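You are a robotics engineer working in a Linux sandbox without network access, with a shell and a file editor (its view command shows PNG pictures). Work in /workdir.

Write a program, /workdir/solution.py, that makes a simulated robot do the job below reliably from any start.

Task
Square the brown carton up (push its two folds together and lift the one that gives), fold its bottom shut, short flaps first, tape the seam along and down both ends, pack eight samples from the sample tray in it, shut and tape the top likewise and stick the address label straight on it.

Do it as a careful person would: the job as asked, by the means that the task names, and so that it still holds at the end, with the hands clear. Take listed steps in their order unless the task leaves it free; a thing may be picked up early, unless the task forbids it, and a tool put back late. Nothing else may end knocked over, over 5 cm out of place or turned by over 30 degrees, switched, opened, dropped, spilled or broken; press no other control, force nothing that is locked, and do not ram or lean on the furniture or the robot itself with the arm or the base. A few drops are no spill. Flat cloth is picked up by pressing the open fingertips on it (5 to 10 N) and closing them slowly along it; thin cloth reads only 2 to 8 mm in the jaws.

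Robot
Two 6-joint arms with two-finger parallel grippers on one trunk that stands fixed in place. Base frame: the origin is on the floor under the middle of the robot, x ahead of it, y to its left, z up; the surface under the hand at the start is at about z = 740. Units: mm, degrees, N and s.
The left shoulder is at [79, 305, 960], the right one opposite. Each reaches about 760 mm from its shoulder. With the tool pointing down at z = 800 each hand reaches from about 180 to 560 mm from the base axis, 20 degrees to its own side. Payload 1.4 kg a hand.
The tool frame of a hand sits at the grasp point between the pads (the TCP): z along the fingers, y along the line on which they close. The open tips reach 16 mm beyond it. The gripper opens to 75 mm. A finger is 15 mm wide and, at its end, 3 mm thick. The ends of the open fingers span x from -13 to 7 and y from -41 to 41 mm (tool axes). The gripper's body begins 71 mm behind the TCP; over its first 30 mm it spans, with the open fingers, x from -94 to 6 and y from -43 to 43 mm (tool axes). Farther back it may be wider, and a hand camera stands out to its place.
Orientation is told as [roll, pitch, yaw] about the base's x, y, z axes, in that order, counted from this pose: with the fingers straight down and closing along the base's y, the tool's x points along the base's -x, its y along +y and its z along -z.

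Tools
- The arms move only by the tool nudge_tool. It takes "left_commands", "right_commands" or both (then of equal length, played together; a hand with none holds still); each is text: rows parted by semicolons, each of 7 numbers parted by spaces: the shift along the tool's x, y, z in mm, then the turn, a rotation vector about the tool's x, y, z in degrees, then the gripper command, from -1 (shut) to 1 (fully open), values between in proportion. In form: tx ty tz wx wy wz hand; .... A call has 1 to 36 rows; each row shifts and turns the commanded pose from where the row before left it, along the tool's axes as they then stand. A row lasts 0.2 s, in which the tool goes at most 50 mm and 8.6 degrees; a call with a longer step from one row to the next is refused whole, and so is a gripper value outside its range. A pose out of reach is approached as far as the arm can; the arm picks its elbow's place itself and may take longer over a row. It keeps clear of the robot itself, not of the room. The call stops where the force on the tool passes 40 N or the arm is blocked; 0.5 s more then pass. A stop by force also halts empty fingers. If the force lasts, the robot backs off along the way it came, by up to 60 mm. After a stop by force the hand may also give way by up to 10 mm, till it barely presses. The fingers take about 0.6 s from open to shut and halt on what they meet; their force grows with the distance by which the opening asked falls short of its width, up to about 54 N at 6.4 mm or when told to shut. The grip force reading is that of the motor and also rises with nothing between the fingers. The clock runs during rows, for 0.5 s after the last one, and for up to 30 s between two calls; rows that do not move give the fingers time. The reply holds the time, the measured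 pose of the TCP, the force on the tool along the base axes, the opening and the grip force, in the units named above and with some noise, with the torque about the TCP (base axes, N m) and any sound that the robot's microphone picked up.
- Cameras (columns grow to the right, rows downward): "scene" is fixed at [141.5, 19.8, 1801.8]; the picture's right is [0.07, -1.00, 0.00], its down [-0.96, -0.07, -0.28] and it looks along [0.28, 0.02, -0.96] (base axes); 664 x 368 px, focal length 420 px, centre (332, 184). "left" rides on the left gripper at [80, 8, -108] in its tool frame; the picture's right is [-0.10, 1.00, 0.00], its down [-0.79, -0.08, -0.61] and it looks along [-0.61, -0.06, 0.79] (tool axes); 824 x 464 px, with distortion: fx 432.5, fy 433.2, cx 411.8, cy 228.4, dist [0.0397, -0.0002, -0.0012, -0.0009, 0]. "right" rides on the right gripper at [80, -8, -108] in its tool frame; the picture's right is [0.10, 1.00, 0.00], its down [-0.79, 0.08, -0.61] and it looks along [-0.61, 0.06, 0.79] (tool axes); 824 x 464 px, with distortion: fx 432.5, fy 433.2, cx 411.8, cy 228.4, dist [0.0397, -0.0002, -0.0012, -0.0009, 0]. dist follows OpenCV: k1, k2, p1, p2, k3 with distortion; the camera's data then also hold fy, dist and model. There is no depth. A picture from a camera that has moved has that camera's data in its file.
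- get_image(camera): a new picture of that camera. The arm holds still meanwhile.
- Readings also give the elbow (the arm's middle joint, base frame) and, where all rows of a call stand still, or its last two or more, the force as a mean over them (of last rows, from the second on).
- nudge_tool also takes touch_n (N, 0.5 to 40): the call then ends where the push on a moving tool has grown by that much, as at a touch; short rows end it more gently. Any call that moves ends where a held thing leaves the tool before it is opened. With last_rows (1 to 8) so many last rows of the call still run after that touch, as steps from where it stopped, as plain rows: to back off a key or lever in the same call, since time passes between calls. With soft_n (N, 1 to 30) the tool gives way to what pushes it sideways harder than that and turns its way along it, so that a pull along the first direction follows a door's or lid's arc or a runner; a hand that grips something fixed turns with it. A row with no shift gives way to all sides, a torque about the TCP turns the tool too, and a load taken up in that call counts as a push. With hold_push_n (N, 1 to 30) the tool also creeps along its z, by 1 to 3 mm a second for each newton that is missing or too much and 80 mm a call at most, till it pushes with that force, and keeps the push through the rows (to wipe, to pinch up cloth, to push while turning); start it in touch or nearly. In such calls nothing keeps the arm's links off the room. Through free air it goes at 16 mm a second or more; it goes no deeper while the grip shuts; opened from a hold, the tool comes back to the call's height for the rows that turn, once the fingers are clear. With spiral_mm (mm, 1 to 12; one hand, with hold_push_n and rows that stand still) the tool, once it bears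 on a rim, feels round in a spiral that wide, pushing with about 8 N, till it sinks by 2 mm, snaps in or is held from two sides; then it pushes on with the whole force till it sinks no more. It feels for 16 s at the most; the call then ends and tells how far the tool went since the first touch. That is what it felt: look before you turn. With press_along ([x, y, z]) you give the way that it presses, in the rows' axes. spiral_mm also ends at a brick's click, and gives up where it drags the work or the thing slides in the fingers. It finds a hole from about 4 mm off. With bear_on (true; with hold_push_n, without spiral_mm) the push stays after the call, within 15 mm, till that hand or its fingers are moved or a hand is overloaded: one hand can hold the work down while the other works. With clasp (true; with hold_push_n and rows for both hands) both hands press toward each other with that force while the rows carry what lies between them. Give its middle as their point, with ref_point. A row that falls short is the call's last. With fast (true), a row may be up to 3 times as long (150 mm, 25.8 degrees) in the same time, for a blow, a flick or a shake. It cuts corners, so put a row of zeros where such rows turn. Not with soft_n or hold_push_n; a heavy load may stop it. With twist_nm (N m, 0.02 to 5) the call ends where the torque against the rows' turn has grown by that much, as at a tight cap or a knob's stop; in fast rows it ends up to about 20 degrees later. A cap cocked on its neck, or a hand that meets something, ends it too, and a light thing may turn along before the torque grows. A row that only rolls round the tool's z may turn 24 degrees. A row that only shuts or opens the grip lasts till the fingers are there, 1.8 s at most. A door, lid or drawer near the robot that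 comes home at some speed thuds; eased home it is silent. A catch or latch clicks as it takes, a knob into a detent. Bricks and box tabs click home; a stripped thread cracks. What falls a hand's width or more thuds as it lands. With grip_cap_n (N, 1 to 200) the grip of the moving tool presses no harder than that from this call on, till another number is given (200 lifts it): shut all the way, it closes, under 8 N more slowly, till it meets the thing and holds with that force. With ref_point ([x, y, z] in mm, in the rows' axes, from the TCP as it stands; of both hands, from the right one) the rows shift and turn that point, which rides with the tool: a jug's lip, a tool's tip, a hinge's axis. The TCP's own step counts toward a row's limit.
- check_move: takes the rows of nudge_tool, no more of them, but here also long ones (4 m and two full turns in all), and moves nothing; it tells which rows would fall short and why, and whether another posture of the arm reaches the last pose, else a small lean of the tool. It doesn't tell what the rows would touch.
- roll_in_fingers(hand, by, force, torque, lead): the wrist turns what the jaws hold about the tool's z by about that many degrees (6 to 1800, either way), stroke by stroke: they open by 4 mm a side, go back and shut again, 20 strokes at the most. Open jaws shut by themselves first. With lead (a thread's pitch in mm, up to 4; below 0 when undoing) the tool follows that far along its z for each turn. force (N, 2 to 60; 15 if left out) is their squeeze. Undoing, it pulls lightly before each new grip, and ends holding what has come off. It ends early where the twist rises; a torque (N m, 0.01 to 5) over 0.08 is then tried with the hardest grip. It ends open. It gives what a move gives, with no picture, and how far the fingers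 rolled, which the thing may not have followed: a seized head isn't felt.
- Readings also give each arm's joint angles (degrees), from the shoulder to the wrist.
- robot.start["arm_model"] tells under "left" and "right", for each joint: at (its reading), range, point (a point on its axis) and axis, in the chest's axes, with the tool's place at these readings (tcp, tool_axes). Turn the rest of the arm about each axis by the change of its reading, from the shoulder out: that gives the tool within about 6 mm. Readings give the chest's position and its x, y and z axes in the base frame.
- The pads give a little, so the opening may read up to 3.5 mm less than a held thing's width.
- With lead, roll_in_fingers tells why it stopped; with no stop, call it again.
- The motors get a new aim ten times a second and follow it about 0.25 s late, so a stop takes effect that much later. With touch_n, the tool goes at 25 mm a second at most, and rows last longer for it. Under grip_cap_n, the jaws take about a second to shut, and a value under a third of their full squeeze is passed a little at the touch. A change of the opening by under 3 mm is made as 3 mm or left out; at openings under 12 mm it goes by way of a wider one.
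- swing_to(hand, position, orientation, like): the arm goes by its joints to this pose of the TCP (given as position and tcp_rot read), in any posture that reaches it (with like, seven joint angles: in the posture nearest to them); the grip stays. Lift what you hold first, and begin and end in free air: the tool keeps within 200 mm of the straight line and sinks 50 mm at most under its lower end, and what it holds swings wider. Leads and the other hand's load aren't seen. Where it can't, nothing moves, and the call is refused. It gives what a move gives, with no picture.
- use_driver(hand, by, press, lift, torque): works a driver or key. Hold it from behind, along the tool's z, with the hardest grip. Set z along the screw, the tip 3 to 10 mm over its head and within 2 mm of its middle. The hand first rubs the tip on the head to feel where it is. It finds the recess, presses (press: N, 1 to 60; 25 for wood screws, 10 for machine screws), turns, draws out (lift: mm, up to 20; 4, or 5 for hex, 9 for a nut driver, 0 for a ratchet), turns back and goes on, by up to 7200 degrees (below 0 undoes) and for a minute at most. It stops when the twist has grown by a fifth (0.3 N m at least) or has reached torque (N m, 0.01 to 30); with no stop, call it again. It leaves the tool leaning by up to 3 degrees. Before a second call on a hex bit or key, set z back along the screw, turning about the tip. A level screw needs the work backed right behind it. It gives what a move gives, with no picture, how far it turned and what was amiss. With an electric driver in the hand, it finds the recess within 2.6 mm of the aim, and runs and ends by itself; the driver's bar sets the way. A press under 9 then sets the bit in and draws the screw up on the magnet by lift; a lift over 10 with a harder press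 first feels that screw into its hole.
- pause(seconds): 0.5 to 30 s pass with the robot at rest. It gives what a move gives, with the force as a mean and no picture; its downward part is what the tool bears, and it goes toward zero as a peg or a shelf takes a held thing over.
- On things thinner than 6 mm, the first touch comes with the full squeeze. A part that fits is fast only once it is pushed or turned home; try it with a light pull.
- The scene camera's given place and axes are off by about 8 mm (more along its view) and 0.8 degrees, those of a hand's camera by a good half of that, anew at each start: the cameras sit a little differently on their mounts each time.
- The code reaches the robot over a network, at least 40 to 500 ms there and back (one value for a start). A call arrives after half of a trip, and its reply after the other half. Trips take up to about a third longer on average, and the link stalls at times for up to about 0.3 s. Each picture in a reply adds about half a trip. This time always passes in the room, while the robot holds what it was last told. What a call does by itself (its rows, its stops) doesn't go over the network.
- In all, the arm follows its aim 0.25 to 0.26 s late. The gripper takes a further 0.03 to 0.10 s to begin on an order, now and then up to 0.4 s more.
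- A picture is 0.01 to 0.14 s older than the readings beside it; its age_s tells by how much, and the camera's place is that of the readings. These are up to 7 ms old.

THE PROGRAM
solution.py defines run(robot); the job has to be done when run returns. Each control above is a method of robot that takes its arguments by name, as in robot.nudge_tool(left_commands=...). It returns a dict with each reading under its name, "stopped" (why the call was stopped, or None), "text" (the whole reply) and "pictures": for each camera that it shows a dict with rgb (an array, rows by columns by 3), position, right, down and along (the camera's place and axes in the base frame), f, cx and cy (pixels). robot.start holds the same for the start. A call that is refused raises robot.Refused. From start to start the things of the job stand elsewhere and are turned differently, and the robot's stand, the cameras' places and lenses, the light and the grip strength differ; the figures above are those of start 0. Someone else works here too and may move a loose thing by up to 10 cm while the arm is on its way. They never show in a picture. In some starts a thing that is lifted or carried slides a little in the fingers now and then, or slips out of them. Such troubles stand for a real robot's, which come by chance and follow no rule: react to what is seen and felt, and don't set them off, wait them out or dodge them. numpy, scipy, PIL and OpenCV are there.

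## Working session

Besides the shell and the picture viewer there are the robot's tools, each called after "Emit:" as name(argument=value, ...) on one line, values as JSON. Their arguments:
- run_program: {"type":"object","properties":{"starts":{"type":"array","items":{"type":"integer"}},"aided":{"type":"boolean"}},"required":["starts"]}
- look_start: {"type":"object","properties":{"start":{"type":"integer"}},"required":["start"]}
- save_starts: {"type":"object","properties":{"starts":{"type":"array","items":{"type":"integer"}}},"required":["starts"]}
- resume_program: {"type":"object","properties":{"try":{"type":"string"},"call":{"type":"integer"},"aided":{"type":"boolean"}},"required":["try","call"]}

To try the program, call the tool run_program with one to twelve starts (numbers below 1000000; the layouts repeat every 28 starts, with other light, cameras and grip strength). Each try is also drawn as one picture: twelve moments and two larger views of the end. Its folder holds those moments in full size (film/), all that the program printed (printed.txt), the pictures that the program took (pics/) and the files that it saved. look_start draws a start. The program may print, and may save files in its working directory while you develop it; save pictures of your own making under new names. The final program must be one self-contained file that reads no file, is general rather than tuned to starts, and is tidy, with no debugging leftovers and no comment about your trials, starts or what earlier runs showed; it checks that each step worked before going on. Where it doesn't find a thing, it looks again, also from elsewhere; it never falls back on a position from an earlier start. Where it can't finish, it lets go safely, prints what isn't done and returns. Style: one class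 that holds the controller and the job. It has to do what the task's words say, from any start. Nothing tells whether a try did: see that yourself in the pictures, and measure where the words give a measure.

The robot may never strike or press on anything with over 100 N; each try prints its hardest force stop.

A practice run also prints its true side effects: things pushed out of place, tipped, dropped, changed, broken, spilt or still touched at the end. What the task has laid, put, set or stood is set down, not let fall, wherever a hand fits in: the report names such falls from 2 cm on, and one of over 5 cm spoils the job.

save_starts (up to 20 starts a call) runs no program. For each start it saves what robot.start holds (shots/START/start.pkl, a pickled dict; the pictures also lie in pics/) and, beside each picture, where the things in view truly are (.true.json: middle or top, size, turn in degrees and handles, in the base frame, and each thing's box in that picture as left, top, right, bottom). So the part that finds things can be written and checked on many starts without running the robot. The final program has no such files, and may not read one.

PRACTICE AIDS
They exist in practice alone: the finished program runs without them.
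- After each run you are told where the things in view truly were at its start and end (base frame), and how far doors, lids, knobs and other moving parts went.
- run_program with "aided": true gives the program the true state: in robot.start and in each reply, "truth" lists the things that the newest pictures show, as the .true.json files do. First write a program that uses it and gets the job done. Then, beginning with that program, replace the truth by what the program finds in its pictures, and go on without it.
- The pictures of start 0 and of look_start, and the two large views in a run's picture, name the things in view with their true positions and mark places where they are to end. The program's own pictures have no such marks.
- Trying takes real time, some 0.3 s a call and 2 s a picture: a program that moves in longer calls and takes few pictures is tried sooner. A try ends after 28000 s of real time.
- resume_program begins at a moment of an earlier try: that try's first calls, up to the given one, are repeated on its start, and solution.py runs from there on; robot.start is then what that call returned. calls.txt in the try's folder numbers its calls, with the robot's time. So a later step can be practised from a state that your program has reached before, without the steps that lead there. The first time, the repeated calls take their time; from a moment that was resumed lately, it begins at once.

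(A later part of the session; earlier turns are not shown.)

View /workdir/tmp/m0.png

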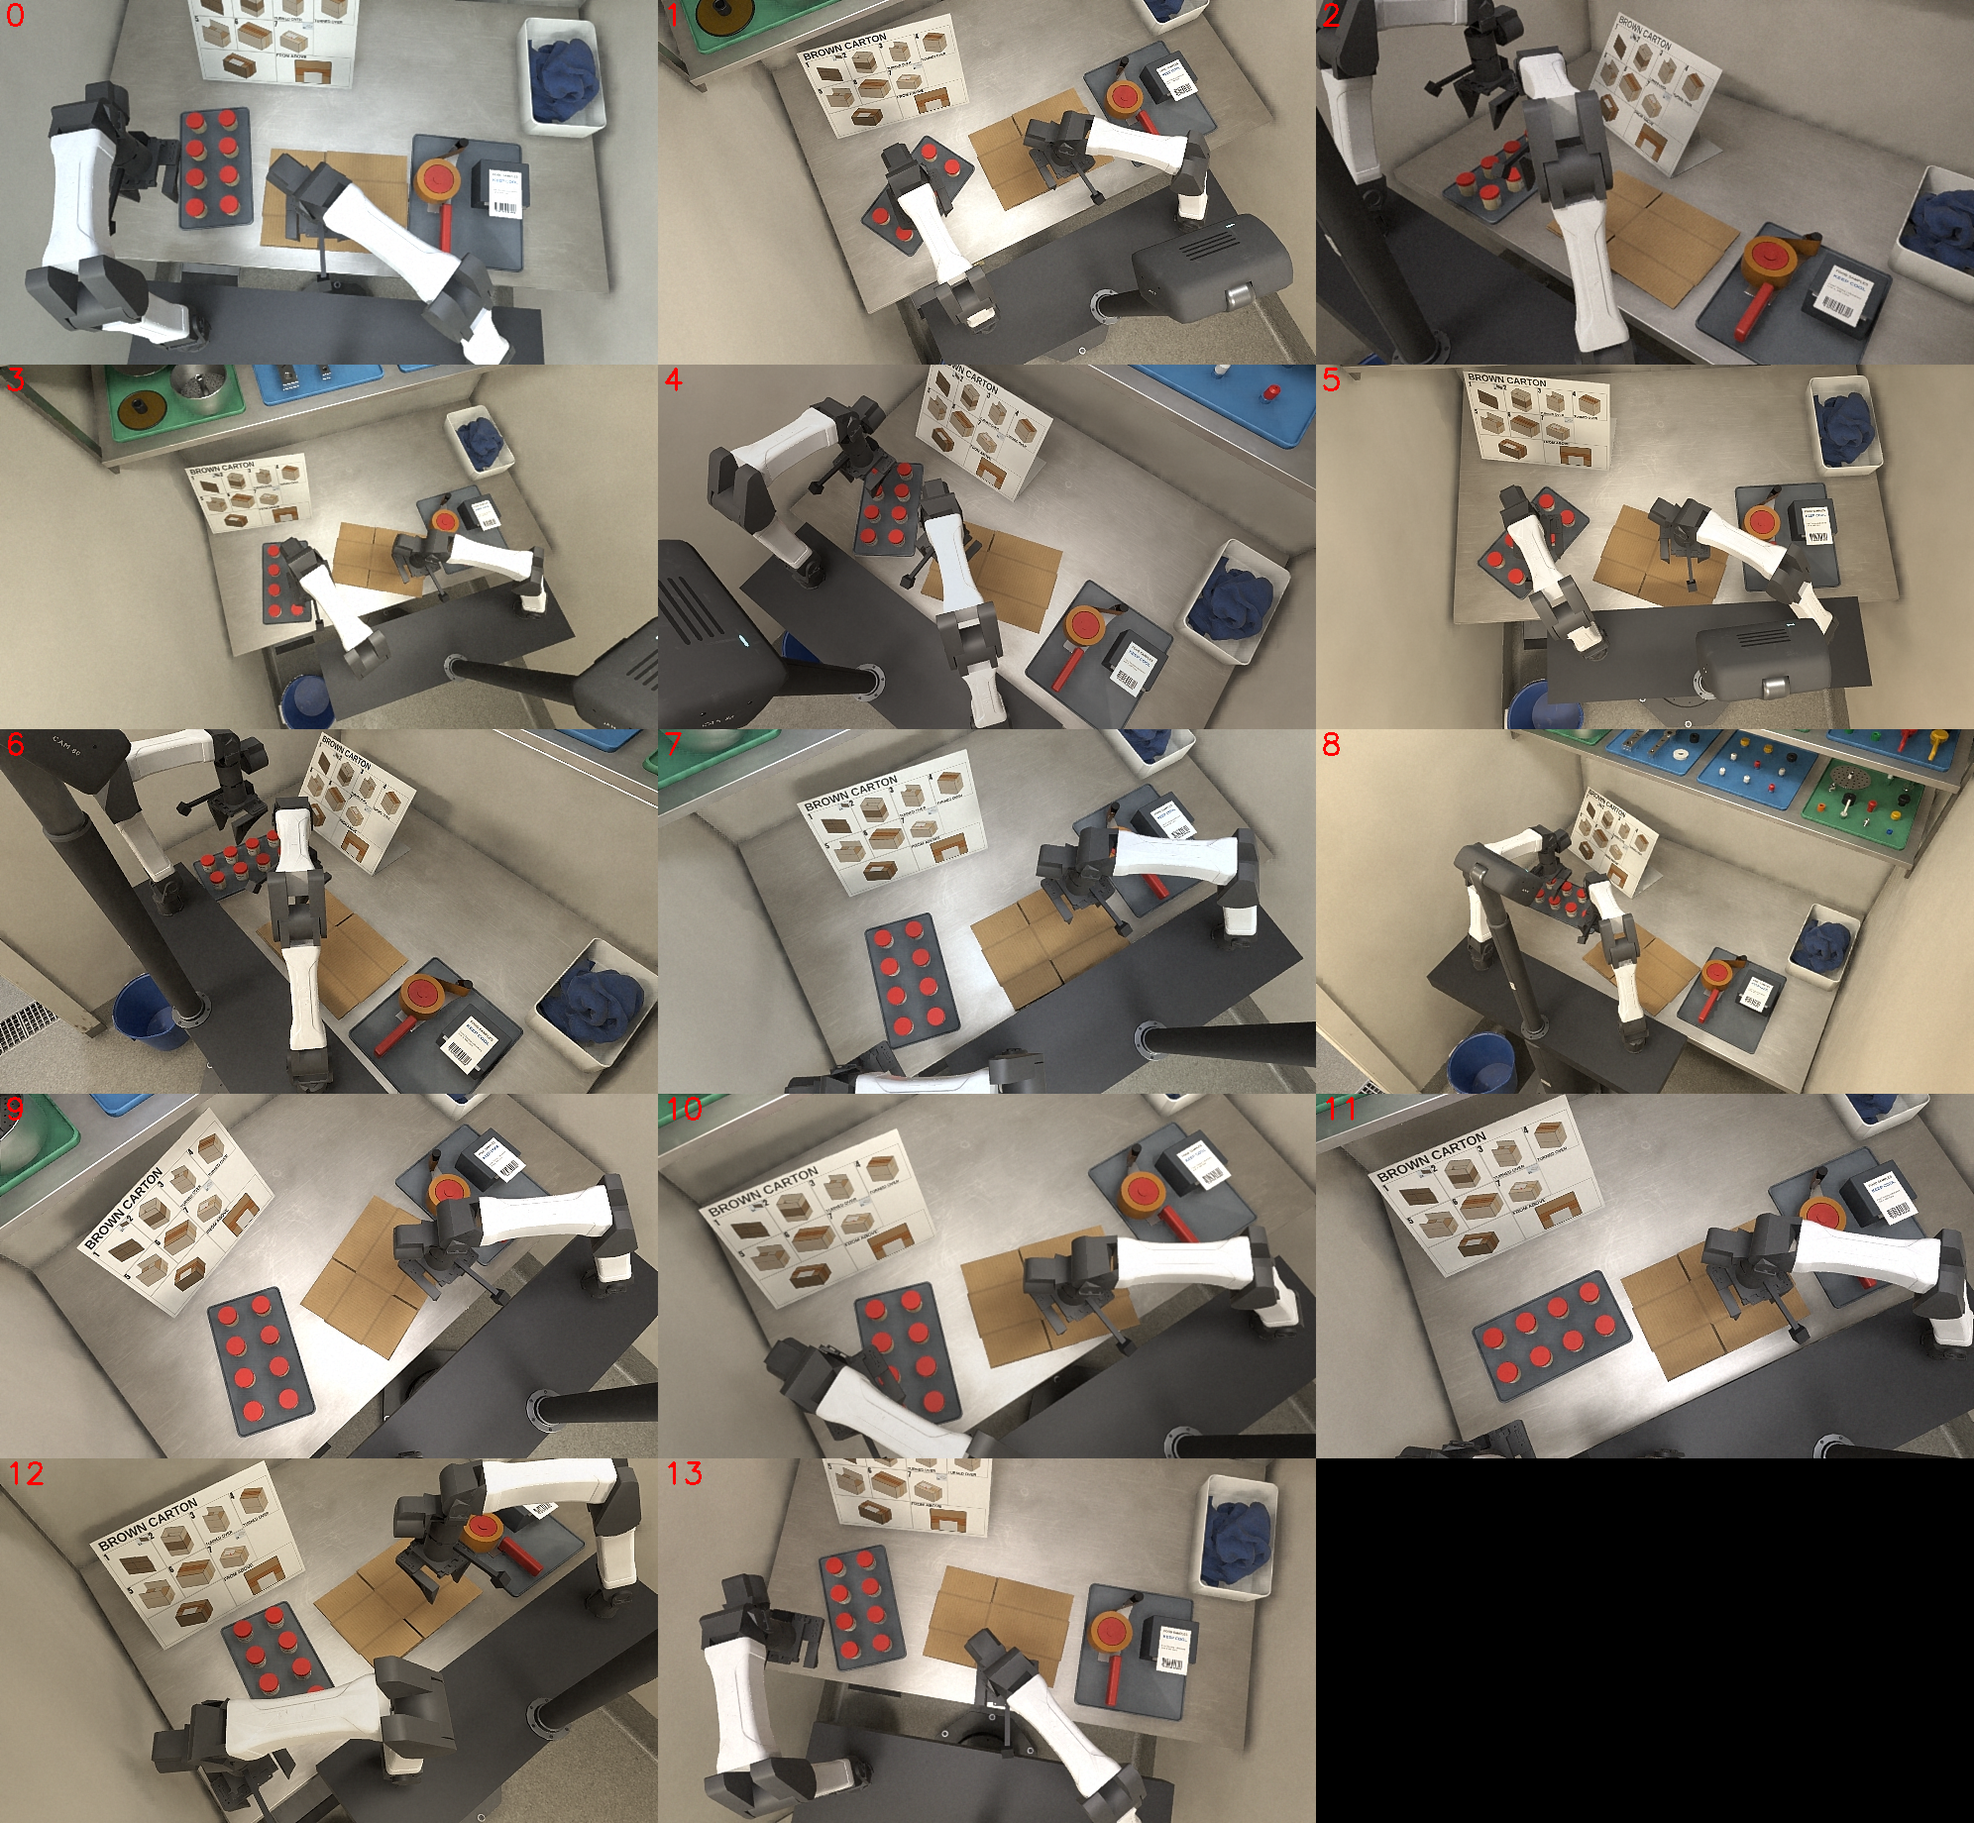

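View /workdir/tmp/m14.png

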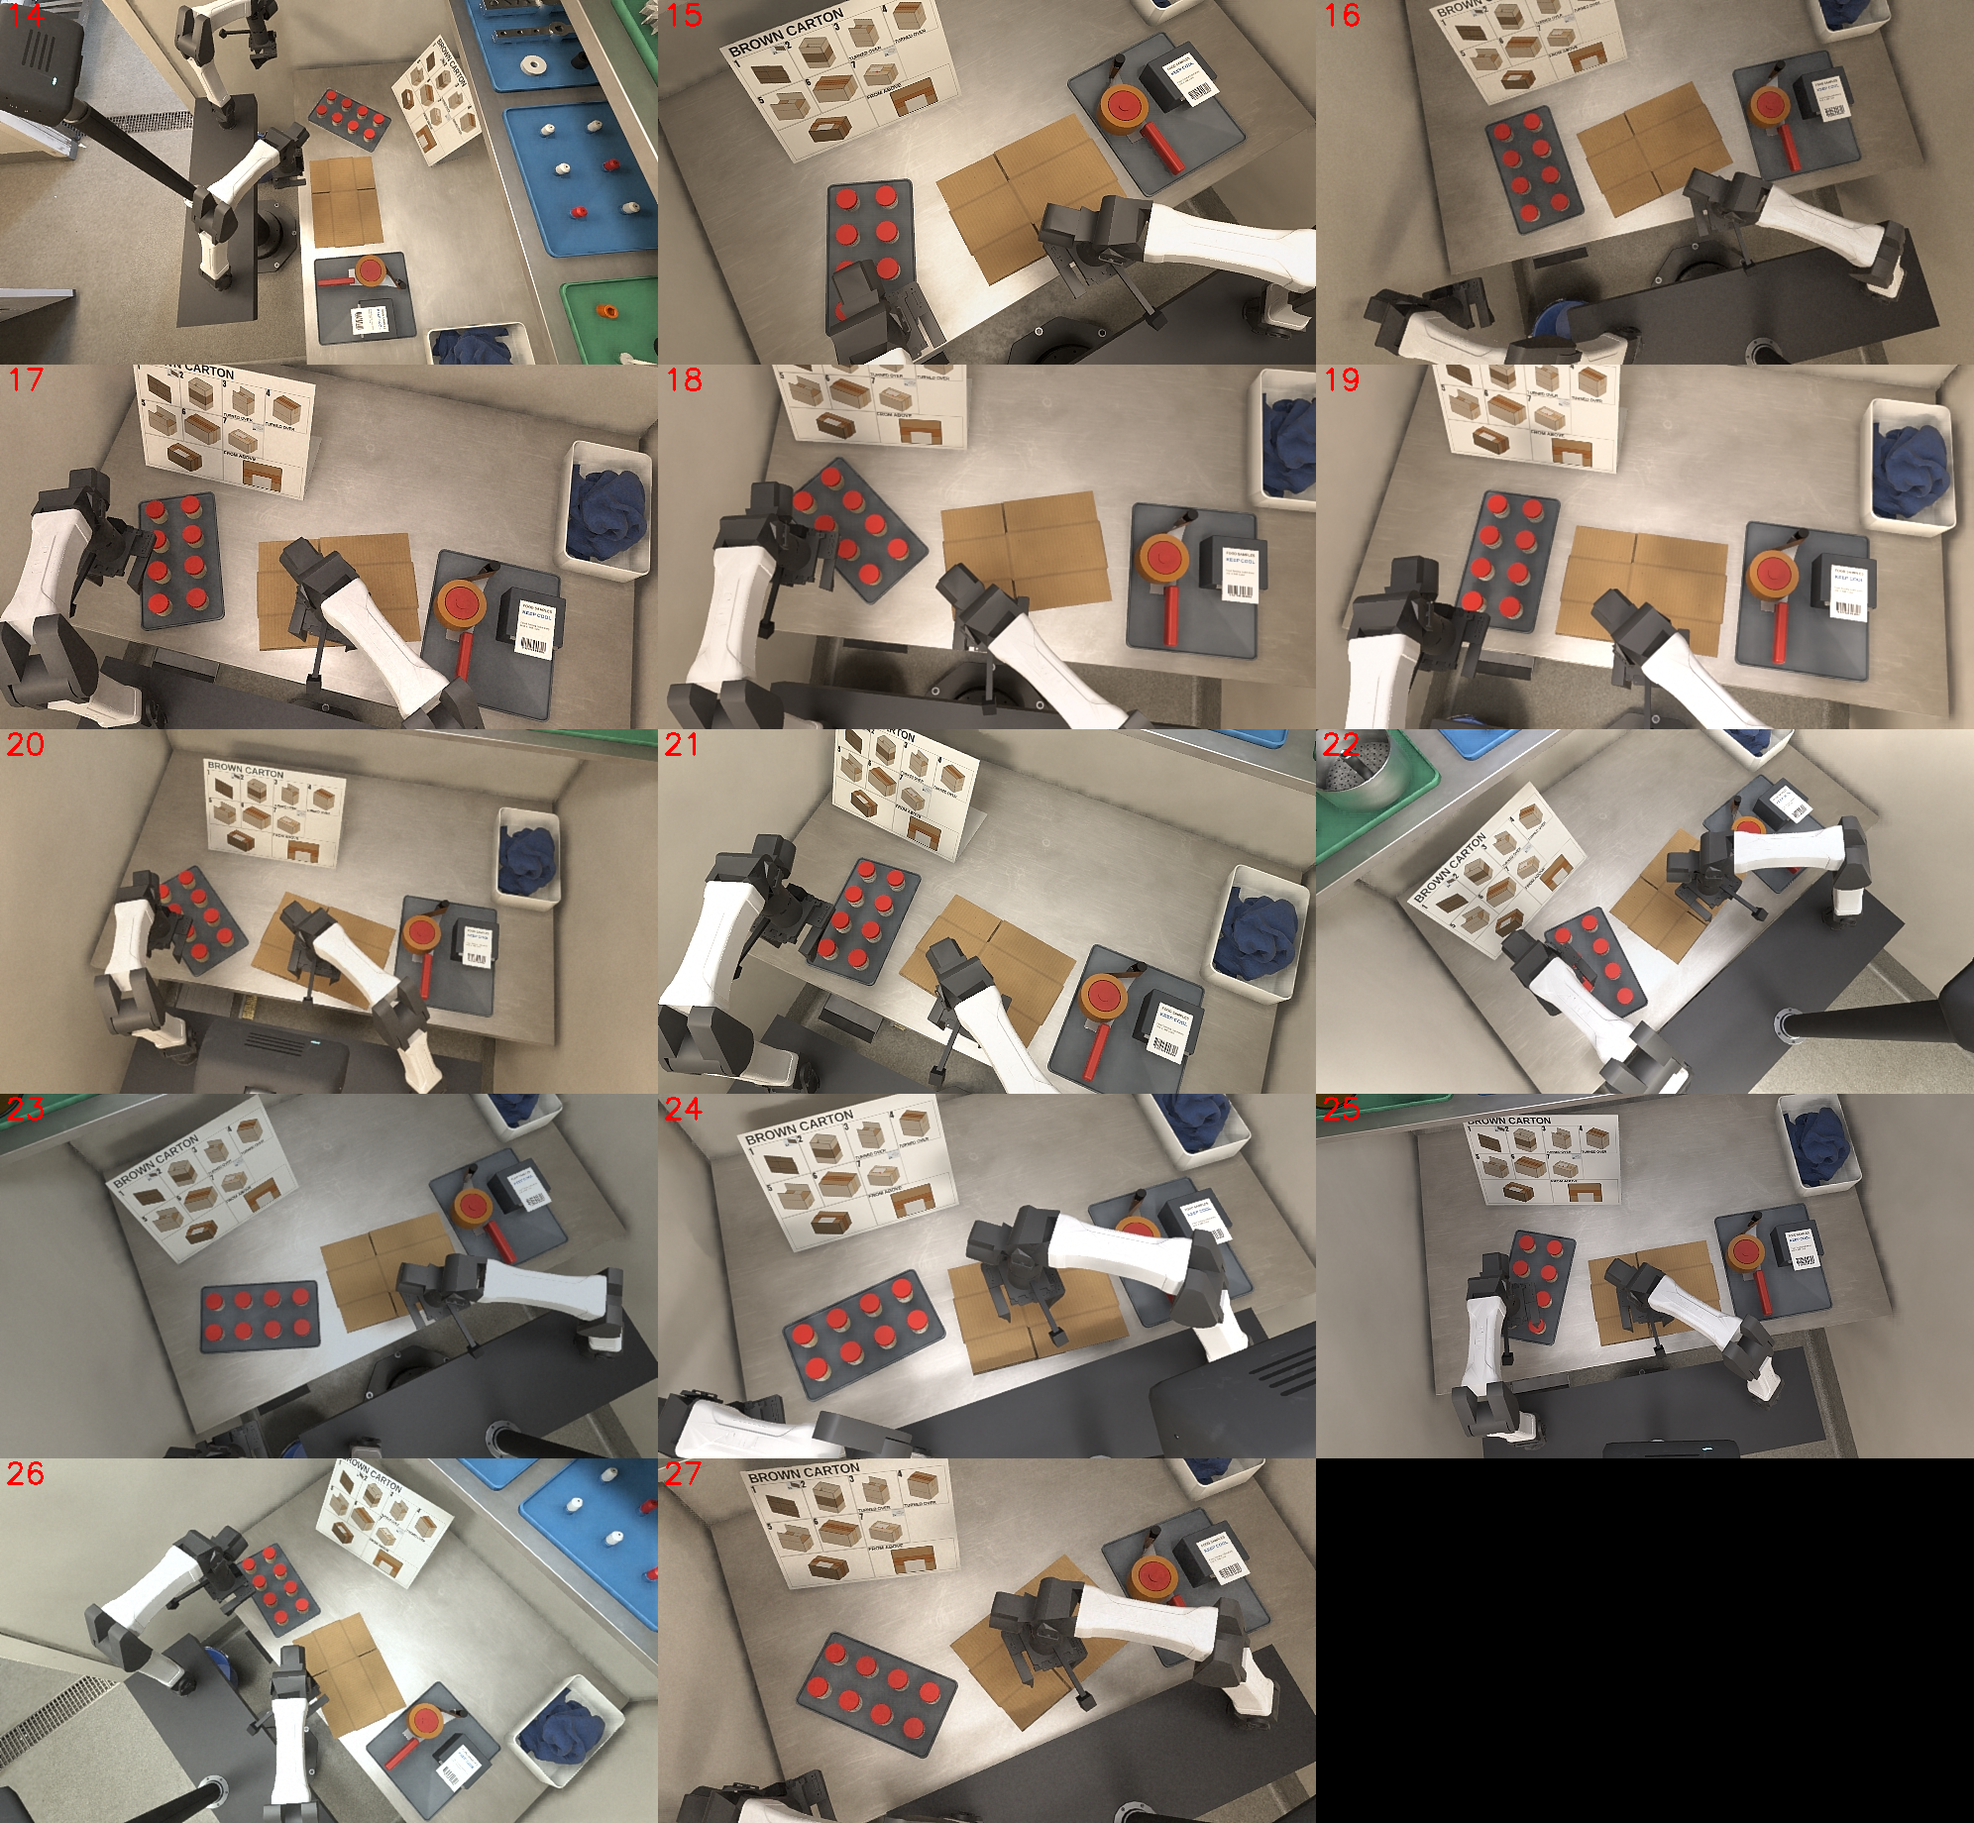

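View /workdir/tmp/s0.png

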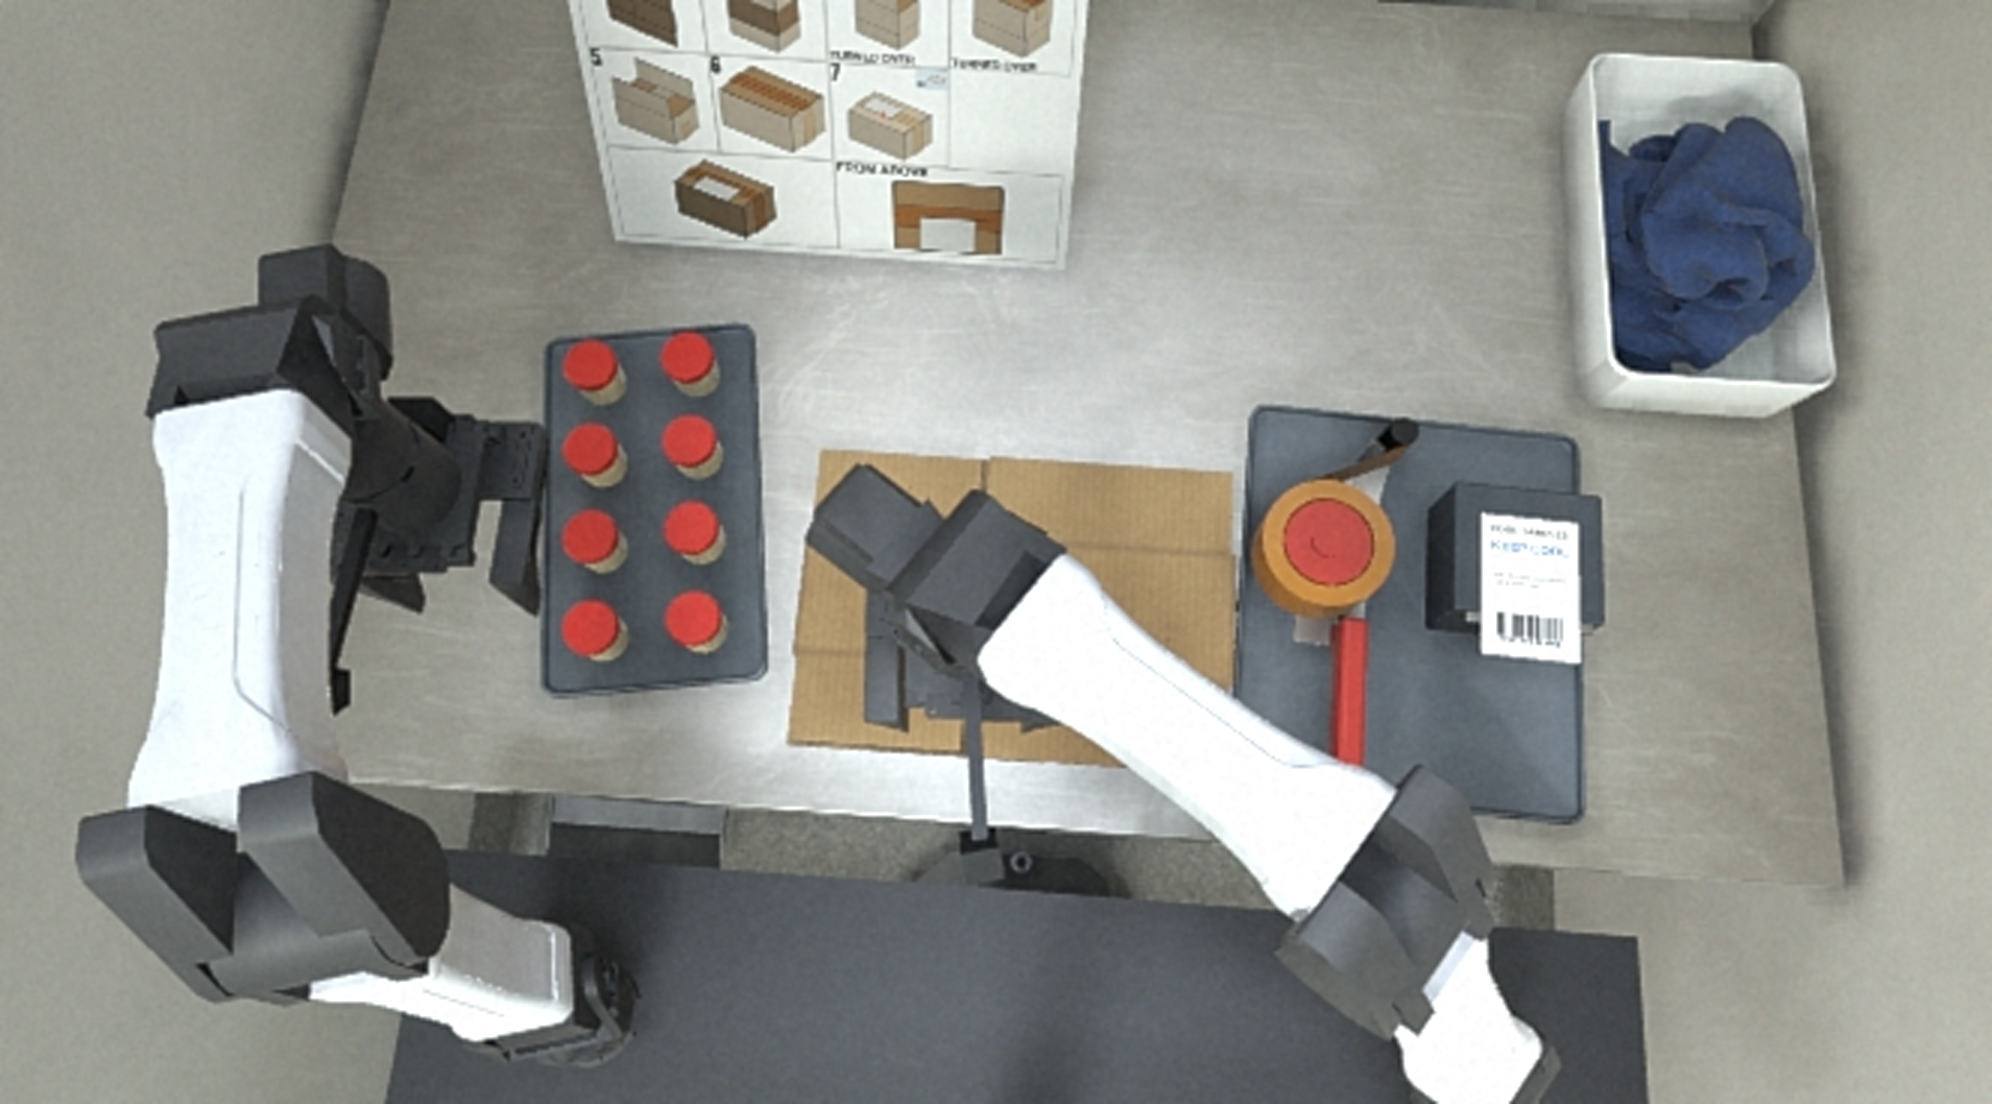

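```bash
cd /workdir; python3 -c "
import json,pickle,numpy as np
names=set()
for i in range(28):
    th={}
    sm=[]
    for c in ('scene','left','right'):
        for t in json.load(open(f'shots/{i}/pics/000_{c}.true.json'))['things']:
            names.add(t['name'])
            if t['name']=='sample':
                if t['centre'] not in sm: sm.append(t['centre'])
                ss=t['size']
            else: th[t['name']]=t
    s=pickle.load(open(f'shots/{i}/start.pkl','rb'))
    c=th['brown carton']; l=th.get('address label',{})
    sm=np.array(sm)
    p=s['pictures']['scene']
    print(i,c['centre'],c['size'][0:2],c['yaw'],'| L',l.get('centre'),l.get('yaw'),'| S',len(sm),sm.min(0)[:2],sm.max(0)[:2],ss[0],'| cam',p['position'].round(),round(p['f']),p['rgb'].shape[:2],'dist' in p, round(s['pictures']['left']['f']), s['chest position'][2])
print(names)
"
```

```text
0 [400.0, 99.0, 742.0] [220.0, 111.0] -90.0 | L [426.0, -384.0, 820.0] -92.0 | S 8 [347. 287.] [591. 407.] 45.0 | cam [ 142.   20. 1802.] 420 (368, 664) False 432 960.2
1 [443.0, 6.0, 742.0] [220.0, 111.0] -90.0 | L [435.0, -514.0, 820.0] -90.0 | S 8 [373. 200.] [563. 444.] 45.0 | cam [  50.  282. 2193.] 506 (368, 664) False 432 960.1
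2 [465.0, 1.0, 742.0] [220.0, 111.0] -94.0 | L [485.0, -514.0, 820.0] -90.0 | S 8 [322. 270.] [556. 356.] 45.0 | cam [-179. -520. 1584.] 506 (368, 664) False 432 959.9
3 [442.0, 154.0, 742.0] [220.0, 111.0] -118.0 | L [435.0, -364.0, 820.0] -90.0 | S 8 [307. 407.] [554. 543.] 45.0 | cam [ 172.  395. 1934.] 308 (368, 664) False 432 960.0
4 [369.0, 14.0, 742.0] [220.0, 111.0] -72.0 | L [385.0, -514.0, 820.0] -90.0 | S 8 [246. 233.] [486. 437.] 45.0 | cam [ 111. -232. 1840.] 385 (368, 664) False 432 960.1
5 [349.0, 166.0, 742.0] [220.0, 111.0] -114.0 | L [385.0, -364.0, 820.0] -90.0 | S 8 [289. 385.] [520. 602.] 45.0 | cam [ -35.  167. 2247.] 506 (368, 664) False 432 959.9
6 [350.0, 49.0, 742.0] [220.0, 111.0] -90.0 | L [385.0, -464.0, 820.0] -90.0 | S 8 [233. 330.] [479. 456.] 45.0 | cam [ -53. -488. 1729.] 405 (368, 664) False 432 960.1
7 [296.0, 117.0, 742.0] [220.0, 111.0] -92.0 | L [385.0, -414.0, 820.0] -90.0 | S 8 [260. 356.] [508. 493.] 45.0 | cam [ 158.  322. 1846.] 416 (368, 664) False 432 960.1
8 [405.0, -64.0, 742.0] [220.0, 111.0] -103.0 | L [435.0, -564.0, 820.0] -90.0 | S 8 [457. 144.] [546. 380.] 45.0 | cam [-510. -638. 2302.] 506 (368, 664) False 432 959.9
9 [408.0, 86.0, 742.0] [220.0, 111.0] -75.0 | L [435.0, -414.0, 820.0] -90.0 | S 8 [343. 302.] [591. 471.] 45.0 | cam [ 220.  363. 1865.] 459 (368, 664) False 432 960.1
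10 [399.0, 94.0, 742.0] [220.0, 111.0] -106.0 | L [435.0, -464.0, 820.0] -90.0 | S 8 [303. 307.] [551. 457.] 45.0 | cam [ 177.  318. 1883.] 506 (368, 664) False 432 959.9
11 [355.0, 121.0, 742.0] [220.0, 111.0] -90.0 | L [385.0, -414.0, 820.0] -90.0 | S 8 [383. 305.] [475. 542.] 45.0 | cam [ 164.  302. 1876.] 506 (368, 664) False 432 960.0
12 [395.0, 73.0, 742.0] [220.0, 111.0] -87.0 | L [385.0, -464.0, 820.0] -90.0 | S 8 [298. 297.] [542. 418.] 45.0 | cam [  31.  496. 1726.] 435 (368, 664) False 432 960.1
13 [494.0, 110.0, 742.0] [220.0, 111.0] -95.0 | L [485.0, -414.0, 820.0] -90.0 | S 8 [351. 332.] [599. 499.] 45.0 | cam [ 275.   43. 1870.] 418 (368, 664) False 432 960.1
14 [500.0, 49.0, 742.0] [220.0, 111.0] -90.0 | L [535.0, -464.0, 820.0] -90.0 | S 8 [439. 241.] [678. 445.] 45.0 | cam [ 431. -372. 1887.] 304 (368, 664) False 432 960.0
15 [498.0, -6.0, 742.0] [220.0, 111.0] -92.0 | L [535.0, -514.0, 820.0] -90.0 | S 8 [434. 206.] [681. 381.] 45.0 | cam [ 284.  167. 1812.] 506 (368, 664) False 432 959.9
16 [512.0, 199.0, 742.0] [220.0, 111.0] -78.0 | L [535.0, -364.0, 820.0] -90.0 | S 8 [425. 407.] [667. 519.] 45.0 | cam [ 280.  230. 1918.] 429 (368, 664) False 432 960.0
17 [418.0, 92.0, 742.0] [220.0, 111.0] -73.0 | L [435.0, -414.0, 820.0] -90.0 | S 8 [302. 320.] [550. 488.] 45.0 | cam [ 125.  -39. 1872.] 506 (368, 664) False 432 960.0
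18 [480.0, 21.0, 742.0] [220.0, 111.0] -77.0 | L [485.0, -514.0, 820.0] -90.0 | S 8 [410. 235.] [626. 467.] 45.0 | cam [ 269.   -4. 1901.] 506 (368, 664) False 432 960.1
19 [500.0, 149.0, 742.0] [220.0, 111.0] -90.0 | L [535.0, -364.0, 820.0] -90.0 | S 8 [408. 357.] [642. 441.] 45.0 | cam [ 232.   30. 1878.] 506 (368, 664) False 432 960.1
20 [449.0, 90.0, 742.0] [220.0, 111.0] -101.0 | L [485.0, -414.0, 820.0] -90.0 | S 8 [346. 307.] [570. 533.] 45.0 | cam [ -75.  -74. 2150.] 506 (368, 664) False 432 960.0
21 [489.0, 149.0, 742.0] [220.0, 111.0] -98.0 | L [485.0, -364.0, 820.0] -90.0 | S 8 [350. 370.] [591. 477.] 45.0 | cam [ 147.  -69. 1874.] 471 (368, 664) False 432 960.0
22 [409.0, 0.0, 742.0] [220.0, 111.0] -80.0 | L [385.0, -514.0, 820.0] -90.0 | S 8 [294. 198.] [541. 339.] 45.0 | cam [ 195.  286. 1842.] 380 (368, 664) False 432 959.9
23 [455.0, 94.0, 742.0] [220.0, 111.0] -97.0 | L [485.0, -414.0, 820.0] -90.0 | S 8 [401. 293.] [564. 542.] 45.0 | cam [ 252.  320. 1885.] 412 (368, 664) False 432 959.9
24 [357.0, 41.0, 742.0] [220.0, 111.0] -94.0 | L [385.0, -464.0, 820.0] -90.0 | S 8 [347. 239.] [465. 483.] 45.0 | cam [  15.  204. 1838.] 506 (368, 664) False 432 960.2
25 [400.0, -1.0, 742.0] [220.0, 111.0] -90.0 | L [435.0, -514.0, 820.0] -90.0 | S 8 [355. 195.] [603. 354.] 45.0 | cam [  88.   22. 2179.] 506 (368, 664) False 432 960.1
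26 [501.0, 92.0, 742.0] [220.0, 111.0] -106.0 | L [535.0, -414.0, 820.0] -90.0 | S 8 [426. 299.] [543. 542.] 45.0 | cam [ 320.  -83. 1859.] 335 (368, 664) False 432 960.0
27 [365.0, 52.0, 742.0] [220.0, 111.0] -73.0 | L [385.0, -464.0, 820.0] -90.0 | S 8 [305. 274.] [531. 498.] 45.0 | cam [ 127.  228. 1873.] 506 (368, 664) False 432 960.0
{'brown carton inside', 'brown carton', 'brown carton front bottom flap', 'brown carton left top flap', 'brown carton back top flap', 'brown carton back wall', 'brown carton left wall', 'sample tray', 'address label', 'sample', 'brown carton back bottom flap', 'brown carton left bottom flap', 'brown carton right bottom flap'}
```

Emit:
look_start(start=2)

```text
time: 0.0
left_position: [370.3, 294.8, 961.7]
left_tcp_rot: [0.3, -0.1, -0.2]
left_force: [0.0, 0.5, 0.1]
left_torque: [-0.02, 0.01, 0.01]
left_grip_width: 75.1
left_grip_force: 0.1
left_joint angles: [1.0, 18.1, 0.0, 87.7, 74.2, 90.3, 0.8]
left_elbow: [162.1, 298.0, 1211.0]
right_position: [272.6, 15.1, 962.2]
right_tcp_rot: [0.4, 0.1, 0.2]
right_force: [0.6, -0.2, -0.1]
right_torque: [0.0, 0.0, 0.0]
right_grip_width: 75.1
right_grip_force: 0.0
right_joint angles: [50.7, 30.4, 0.0, 70.0, 79.3, 89.7, 50.5]
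right_elbow: [157.0, -181.1, 1188.0]
chest position: [0.0, 0.1, 959.9]
chest axes: [[1.0, 0.0, 0.0], [0.0, 1.0, 0.0], [0.0, 0.0, 1.0]]
pictures: runs/003_start2/pics/000_scene.png, runs/003_start2/pics/000_right.png, runs/003_start2/pics/000_left.png
```

```bash
cd /workdir; ls; python3 -c "
import json
seen=set()
for i in range(28):
    for c in ('scene','left','right'):
        for t in json.load(open(f'shots/{i}/pics/000_{c}.true.json'))['things']:
            if t['name'] in ('brown carton left top flap', 'brown carton back top flap','sample tray','brown carton right bottom flap') and (t['name'] not in seen or t['name']=='sample tray'):
                seen.add(t['name']); print(i,t)
"
python3 -c "
import cv2,numpy as np
a=cv2.imread('/workdir/shots/2/pics/000_scene.png')[200:368,360:600]
b=cv2.imread('/workdir/shots/6/pics/000_scene.png')[200:368,330:570]
cv2.imwrite('/workdir/tmp/a.png',cv2.resize(np.hstack([a,b]),None,fx=3,fy=3,interpolation=cv2.INTER_CUBIC))
"
```

```text
pics
runs
shots
start0
tmp
1 {'name': 'sample tray', 'centre': [468.0, 322.0, 746.0], 'size': [190.0, 330.0, 12.0], 'yaw': 30.0, 'tilt': 0, 'foot_top_z': [740.0, 752.0], 'box': [204, 137, 320, 259]}
1 {'name': 'sample tray', 'centre': [468.0, 322.0, 746.0], 'size': [190.0, 330.0, 12.0], 'yaw': 30.0, 'tilt': 0, 'foot_top_z': [740.0, 752.0], 'box': [260, -12, 632, 279]}
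1 {'name': 'sample tray', 'centre': [468.0, 322.0, 746.0], 'size': [190.0, 330.0, 12.0], 'yaw': 30.0, 'tilt': 0, 'foot_top_z': [740.0, 752.0], 'box': [568, 158, 848, 329]}
2 {'name': 'sample tray', 'centre': [439.0, 313.0, 746.0], 'size': [190.0, 330.0, 12.0], 'yaw': 91.0, 'tilt': 0, 'foot_top_z': [740.0, 752.0], 'box': [127, 135, 224, 227]}
2 {'name': 'sample tray', 'centre': [439.0, 313.0, 746.0], 'size': [190.0, 330.0, 12.0], 'yaw': 91.0, 'tilt': 0, 'foot_top_z': [740.0, 752.0], 'box': [275, -11, 559, 267]}
2 {'name': 'sample tray', 'centre': [439.0, 313.0, 746.0], 'size': [190.0, 330.0, 12.0], 'yaw': 91.0, 'tilt': 0, 'foot_top_z': [740.0, 752.0], 'box': [592, 58, 850, 344]}
3 {'name': 'brown carton back top flap', 'centre': [456.0, -22.0, 751.0], 'handles': [[482.0, -36.0, 751.0]], 'moves': 'turns', 'axis': [0.46, 0.89, 0.0], 'pivot': [422.0, -4.0, 751.0], 'now': 0.0, 'shut_open': [90.0, 0.0], 'box': [377, 164, 431, 184]}
4 {'name': 'sample tray', 'centre': [366.0, 335.0, 746.0], 'size': [190.0, 330.0, 12.0], 'yaw': -55.0, 'tilt': 0, 'foot_top_z': [740.0, 752.0], 'box': [196, 98, 268, 194]}
4 {'name': 'brown carton left top flap', 'centre': [444.0, 75.0, 748.0], 'handles': [[472.0, 84.0, 748.0]], 'moves': 'turns', 'axis': [-0.31, 0.95, -0.03], 'pivot': [407.0, 63.0, 748.0], 'now': 0.0, 'shut_open': [90.0, 0.0], 'box': [308, 158, 340, 189]}
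4 {'name': 'sample tray', 'centre': [366.0, 335.0, 746.0], 'size': [190.0, 330.0, 12.0], 'yaw': -55.0, 'tilt': 0, 'foot_top_z': [740.0, 752.0], 'box': [162, -13, 621, 268]}
4 {'name': 'sample tray', 'centre': [366.0, 335.0, 746.0], 'size': [190.0, 330.0, 12.0], 'yaw': -55.0, 'tilt': 0, 'foot_top_z': [740.0, 752.0], 'box': [612, -19, 853, 330]}
5 {'name': 'sample tray', 'centre': [405.0, 494.0, 746.0], 'size': [190.0, 330.0, 12.0], 'yaw': -131.0, 'tilt': 0, 'foot_top_z': [740.0, 752.0], 'box': [162, 123, 276, 238]}
5 {'name': 'sample tray', 'centre': [405.0, 494.0, 746.0], 'size': [190.0, 330.0, 12.0], 'yaw': -131.0, 'tilt': 0, 'foot_top_z': [740.0, 752.0], 'box': [323, -16, 783, 292]}
5 {'name': 'sample tray', 'centre': [405.0, 494.0, 746.0], 'size': [190.0, 330.0, 12.0], 'yaw': -131.0, 'tilt': 0, 'foot_top_z': [740.0, 752.0], 'box': [672, 161, 848, 343]}
8 {'name': 'sample tray', 'centre': [501.0, 262.0, 746.0], 'size': [190.0, 330.0, 12.0], 'yaw': 1.0, 'tilt': 0, 'foot_top_z': [740.0, 752.0], 'box': [214, 149, 282, 207]}
8 {'name': 'sample tray', 'centre': [501.0, 262.0, 746.0], 'size': [190.0, 330.0, 12.0], 'yaw': 1.0, 'tilt': 0, 'foot_top_z': [740.0, 752.0], 'box': [219, 69, 651, 291]}
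8 {'name': 'sample tray', 'centre': [501.0, 262.0, 746.0], 'size': [190.0, 330.0, 12.0], 'yaw': 1.0, 'tilt': 0, 'foot_top_z': [740.0, 752.0], 'box': [481, 208, 849, 364]}
13 {'name': 'sample tray', 'centre': [475.0, 416.0, 746.0], 'size': [190.0, 330.0, 12.0], 'yaw': -67.0, 'tilt': 0, 'foot_top_z': [740.0, 752.0], 'box': [161, 87, 251, 216]}
13 {'name': 'sample tray', 'centre': [475.0, 416.0, 746.0], 'size': [190.0, 330.0, 12.0], 'yaw': -67.0, 'tilt': 0, 'foot_top_z': [740.0, 752.0], 'box': [208, 1, 522, 318]}
13 {'name': 'sample tray', 'centre': [475.0, 416.0, 746.0], 'size': [190.0, 330.0, 12.0], 'yaw': -67.0, 'tilt': 0, 'foot_top_z': [740.0, 752.0], 'box': [698, 186, 849, 404]}
14 {'name': 'brown carton right bottom flap', 'centre': [410.0, -136.0, 744.0], 'handles': [[380.0, -112.0, 744.0]], 'moves': 'turns', 'axis': [0.0, 1.0, -0.03], 'pivot': [448.0, -136.0, 744.0], 'now': -0.0, 'shut_open': [90.0, 0.0]}
17 {'name': 'sample tray', 'centre': [426.0, 404.0, 746.0], 'size': [190.0, 330.0, 12.0], 'yaw': 113.0, 'tilt': 0, 'foot_top_z': [740.0, 752.0], 'box': [139, 128, 227, 269]}
17 {'name': 'sample tray', 'centre': [426.0, 404.0, 746.0], 'size': [190.0, 330.0, 12.0], 'yaw': 113.0, 'tilt': 0, 'foot_top_z': [740.0, 752.0], 'box': [200, -13, 526, 349]}
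17 {'name': 'sample tray', 'centre': [426.0, 404.0, 746.0], 'size': [190.0, 330.0, 12.0], 'yaw': 113.0, 'tilt': 0, 'foot_top_z': [740.0, 752.0], 'box': [709, 88, 849, 375]}
18 {'name': 'sample tray', 'centre': [518.0, 351.0, 746.0], 'size': [190.0, 330.0, 12.0], 'yaw': 140.0, 'tilt': 0, 'foot_top_z': [740.0, 752.0], 'box': [135, 93, 274, 243]}
18 {'name': 'sample tray', 'centre': [518.0, 351.0, 746.0], 'size': [190.0, 330.0, 12.0], 'yaw': 140.0, 'tilt': 0, 'foot_top_z': [740.0, 752.0], 'box': [242, 21, 645, 329]}
18 {'name': 'sample tray', 'centre': [518.0, 351.0, 746.0], 'size': [190.0, 330.0, 12.0], 'yaw': 140.0, 'tilt': 0, 'foot_top_z': [740.0, 752.0], 'box': [582, 171, 849, 402]}
20 {'name': 'sample tray', 'centre': [458.0, 420.0, 746.0], 'size': [190.0, 330.0, 12.0], 'yaw': 135.0, 'tilt': 0, 'foot_top_z': [740.0, 752.0], 'box': [162, 137, 251, 250]}
20 {'name': 'sample tray', 'centre': [458.0, 420.0, 746.0], 'size': [190.0, 330.0, 12.0], 'yaw': 135.0, 'tilt': 0, 'foot_top_z': [740.0, 752.0], 'box': [304, 56, 570, 358]}
20 {'name': 'sample tray', 'centre': [458.0, 420.0, 746.0], 'size': [190.0, 330.0, 12.0], 'yaw': 135.0, 'tilt': 0, 'foot_top_z': [740.0, 752.0], 'box': [656, 102, 849, 369]}
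22 {'name': 'sample tray', 'centre': [417.0, 268.0, 746.0], 'size': [190.0, 330.0, 12.0], 'yaw': -105.0, 'tilt': 0, 'foot_top_z': [740.0, 752.0], 'box': [230, 179, 335, 292]}
22 {'name': 'sample tray', 'centre': [417.0, 268.0, 746.0], 'size': [190.0, 330.0, 12.0], 'yaw': -105.0, 'tilt': 0, 'foot_top_z': [740.0, 752.0], 'box': [187, -13, 486, 294]}
22 {'name': 'sample tray', 'centre': [417.0, 268.0, 746.0], 'size': [190.0, 330.0, 12.0], 'yaw': -105.0, 'tilt': 0, 'foot_top_z': [740.0, 752.0], 'box': [629, 53, 850, 382]}
25 {'name': 'sample tray', 'centre': [479.0, 274.0, 746.0], 'size': [190.0, 330.0, 12.0], 'yaw': 70.0, 'tilt': 0, 'foot_top_z': [740.0, 752.0], 'box': [186, 137, 263, 255]}
25 {'name': 'sample tray', 'centre': [479.0, 274.0, 746.0], 'size': [190.0, 330.0, 12.0], 'yaw': 70.0, 'tilt': 0, 'foot_top_z': [740.0, 752.0], 'box': [307, -3, 615, 354]}
25 {'name': 'sample tray', 'centre': [479.0, 274.0, 746.0], 'size': [190.0, 330.0, 12.0], 'yaw': 70.0, 'tilt': 0, 'foot_top_z': [740.0, 752.0], 'box': [522, 121, 849, 379]}
```

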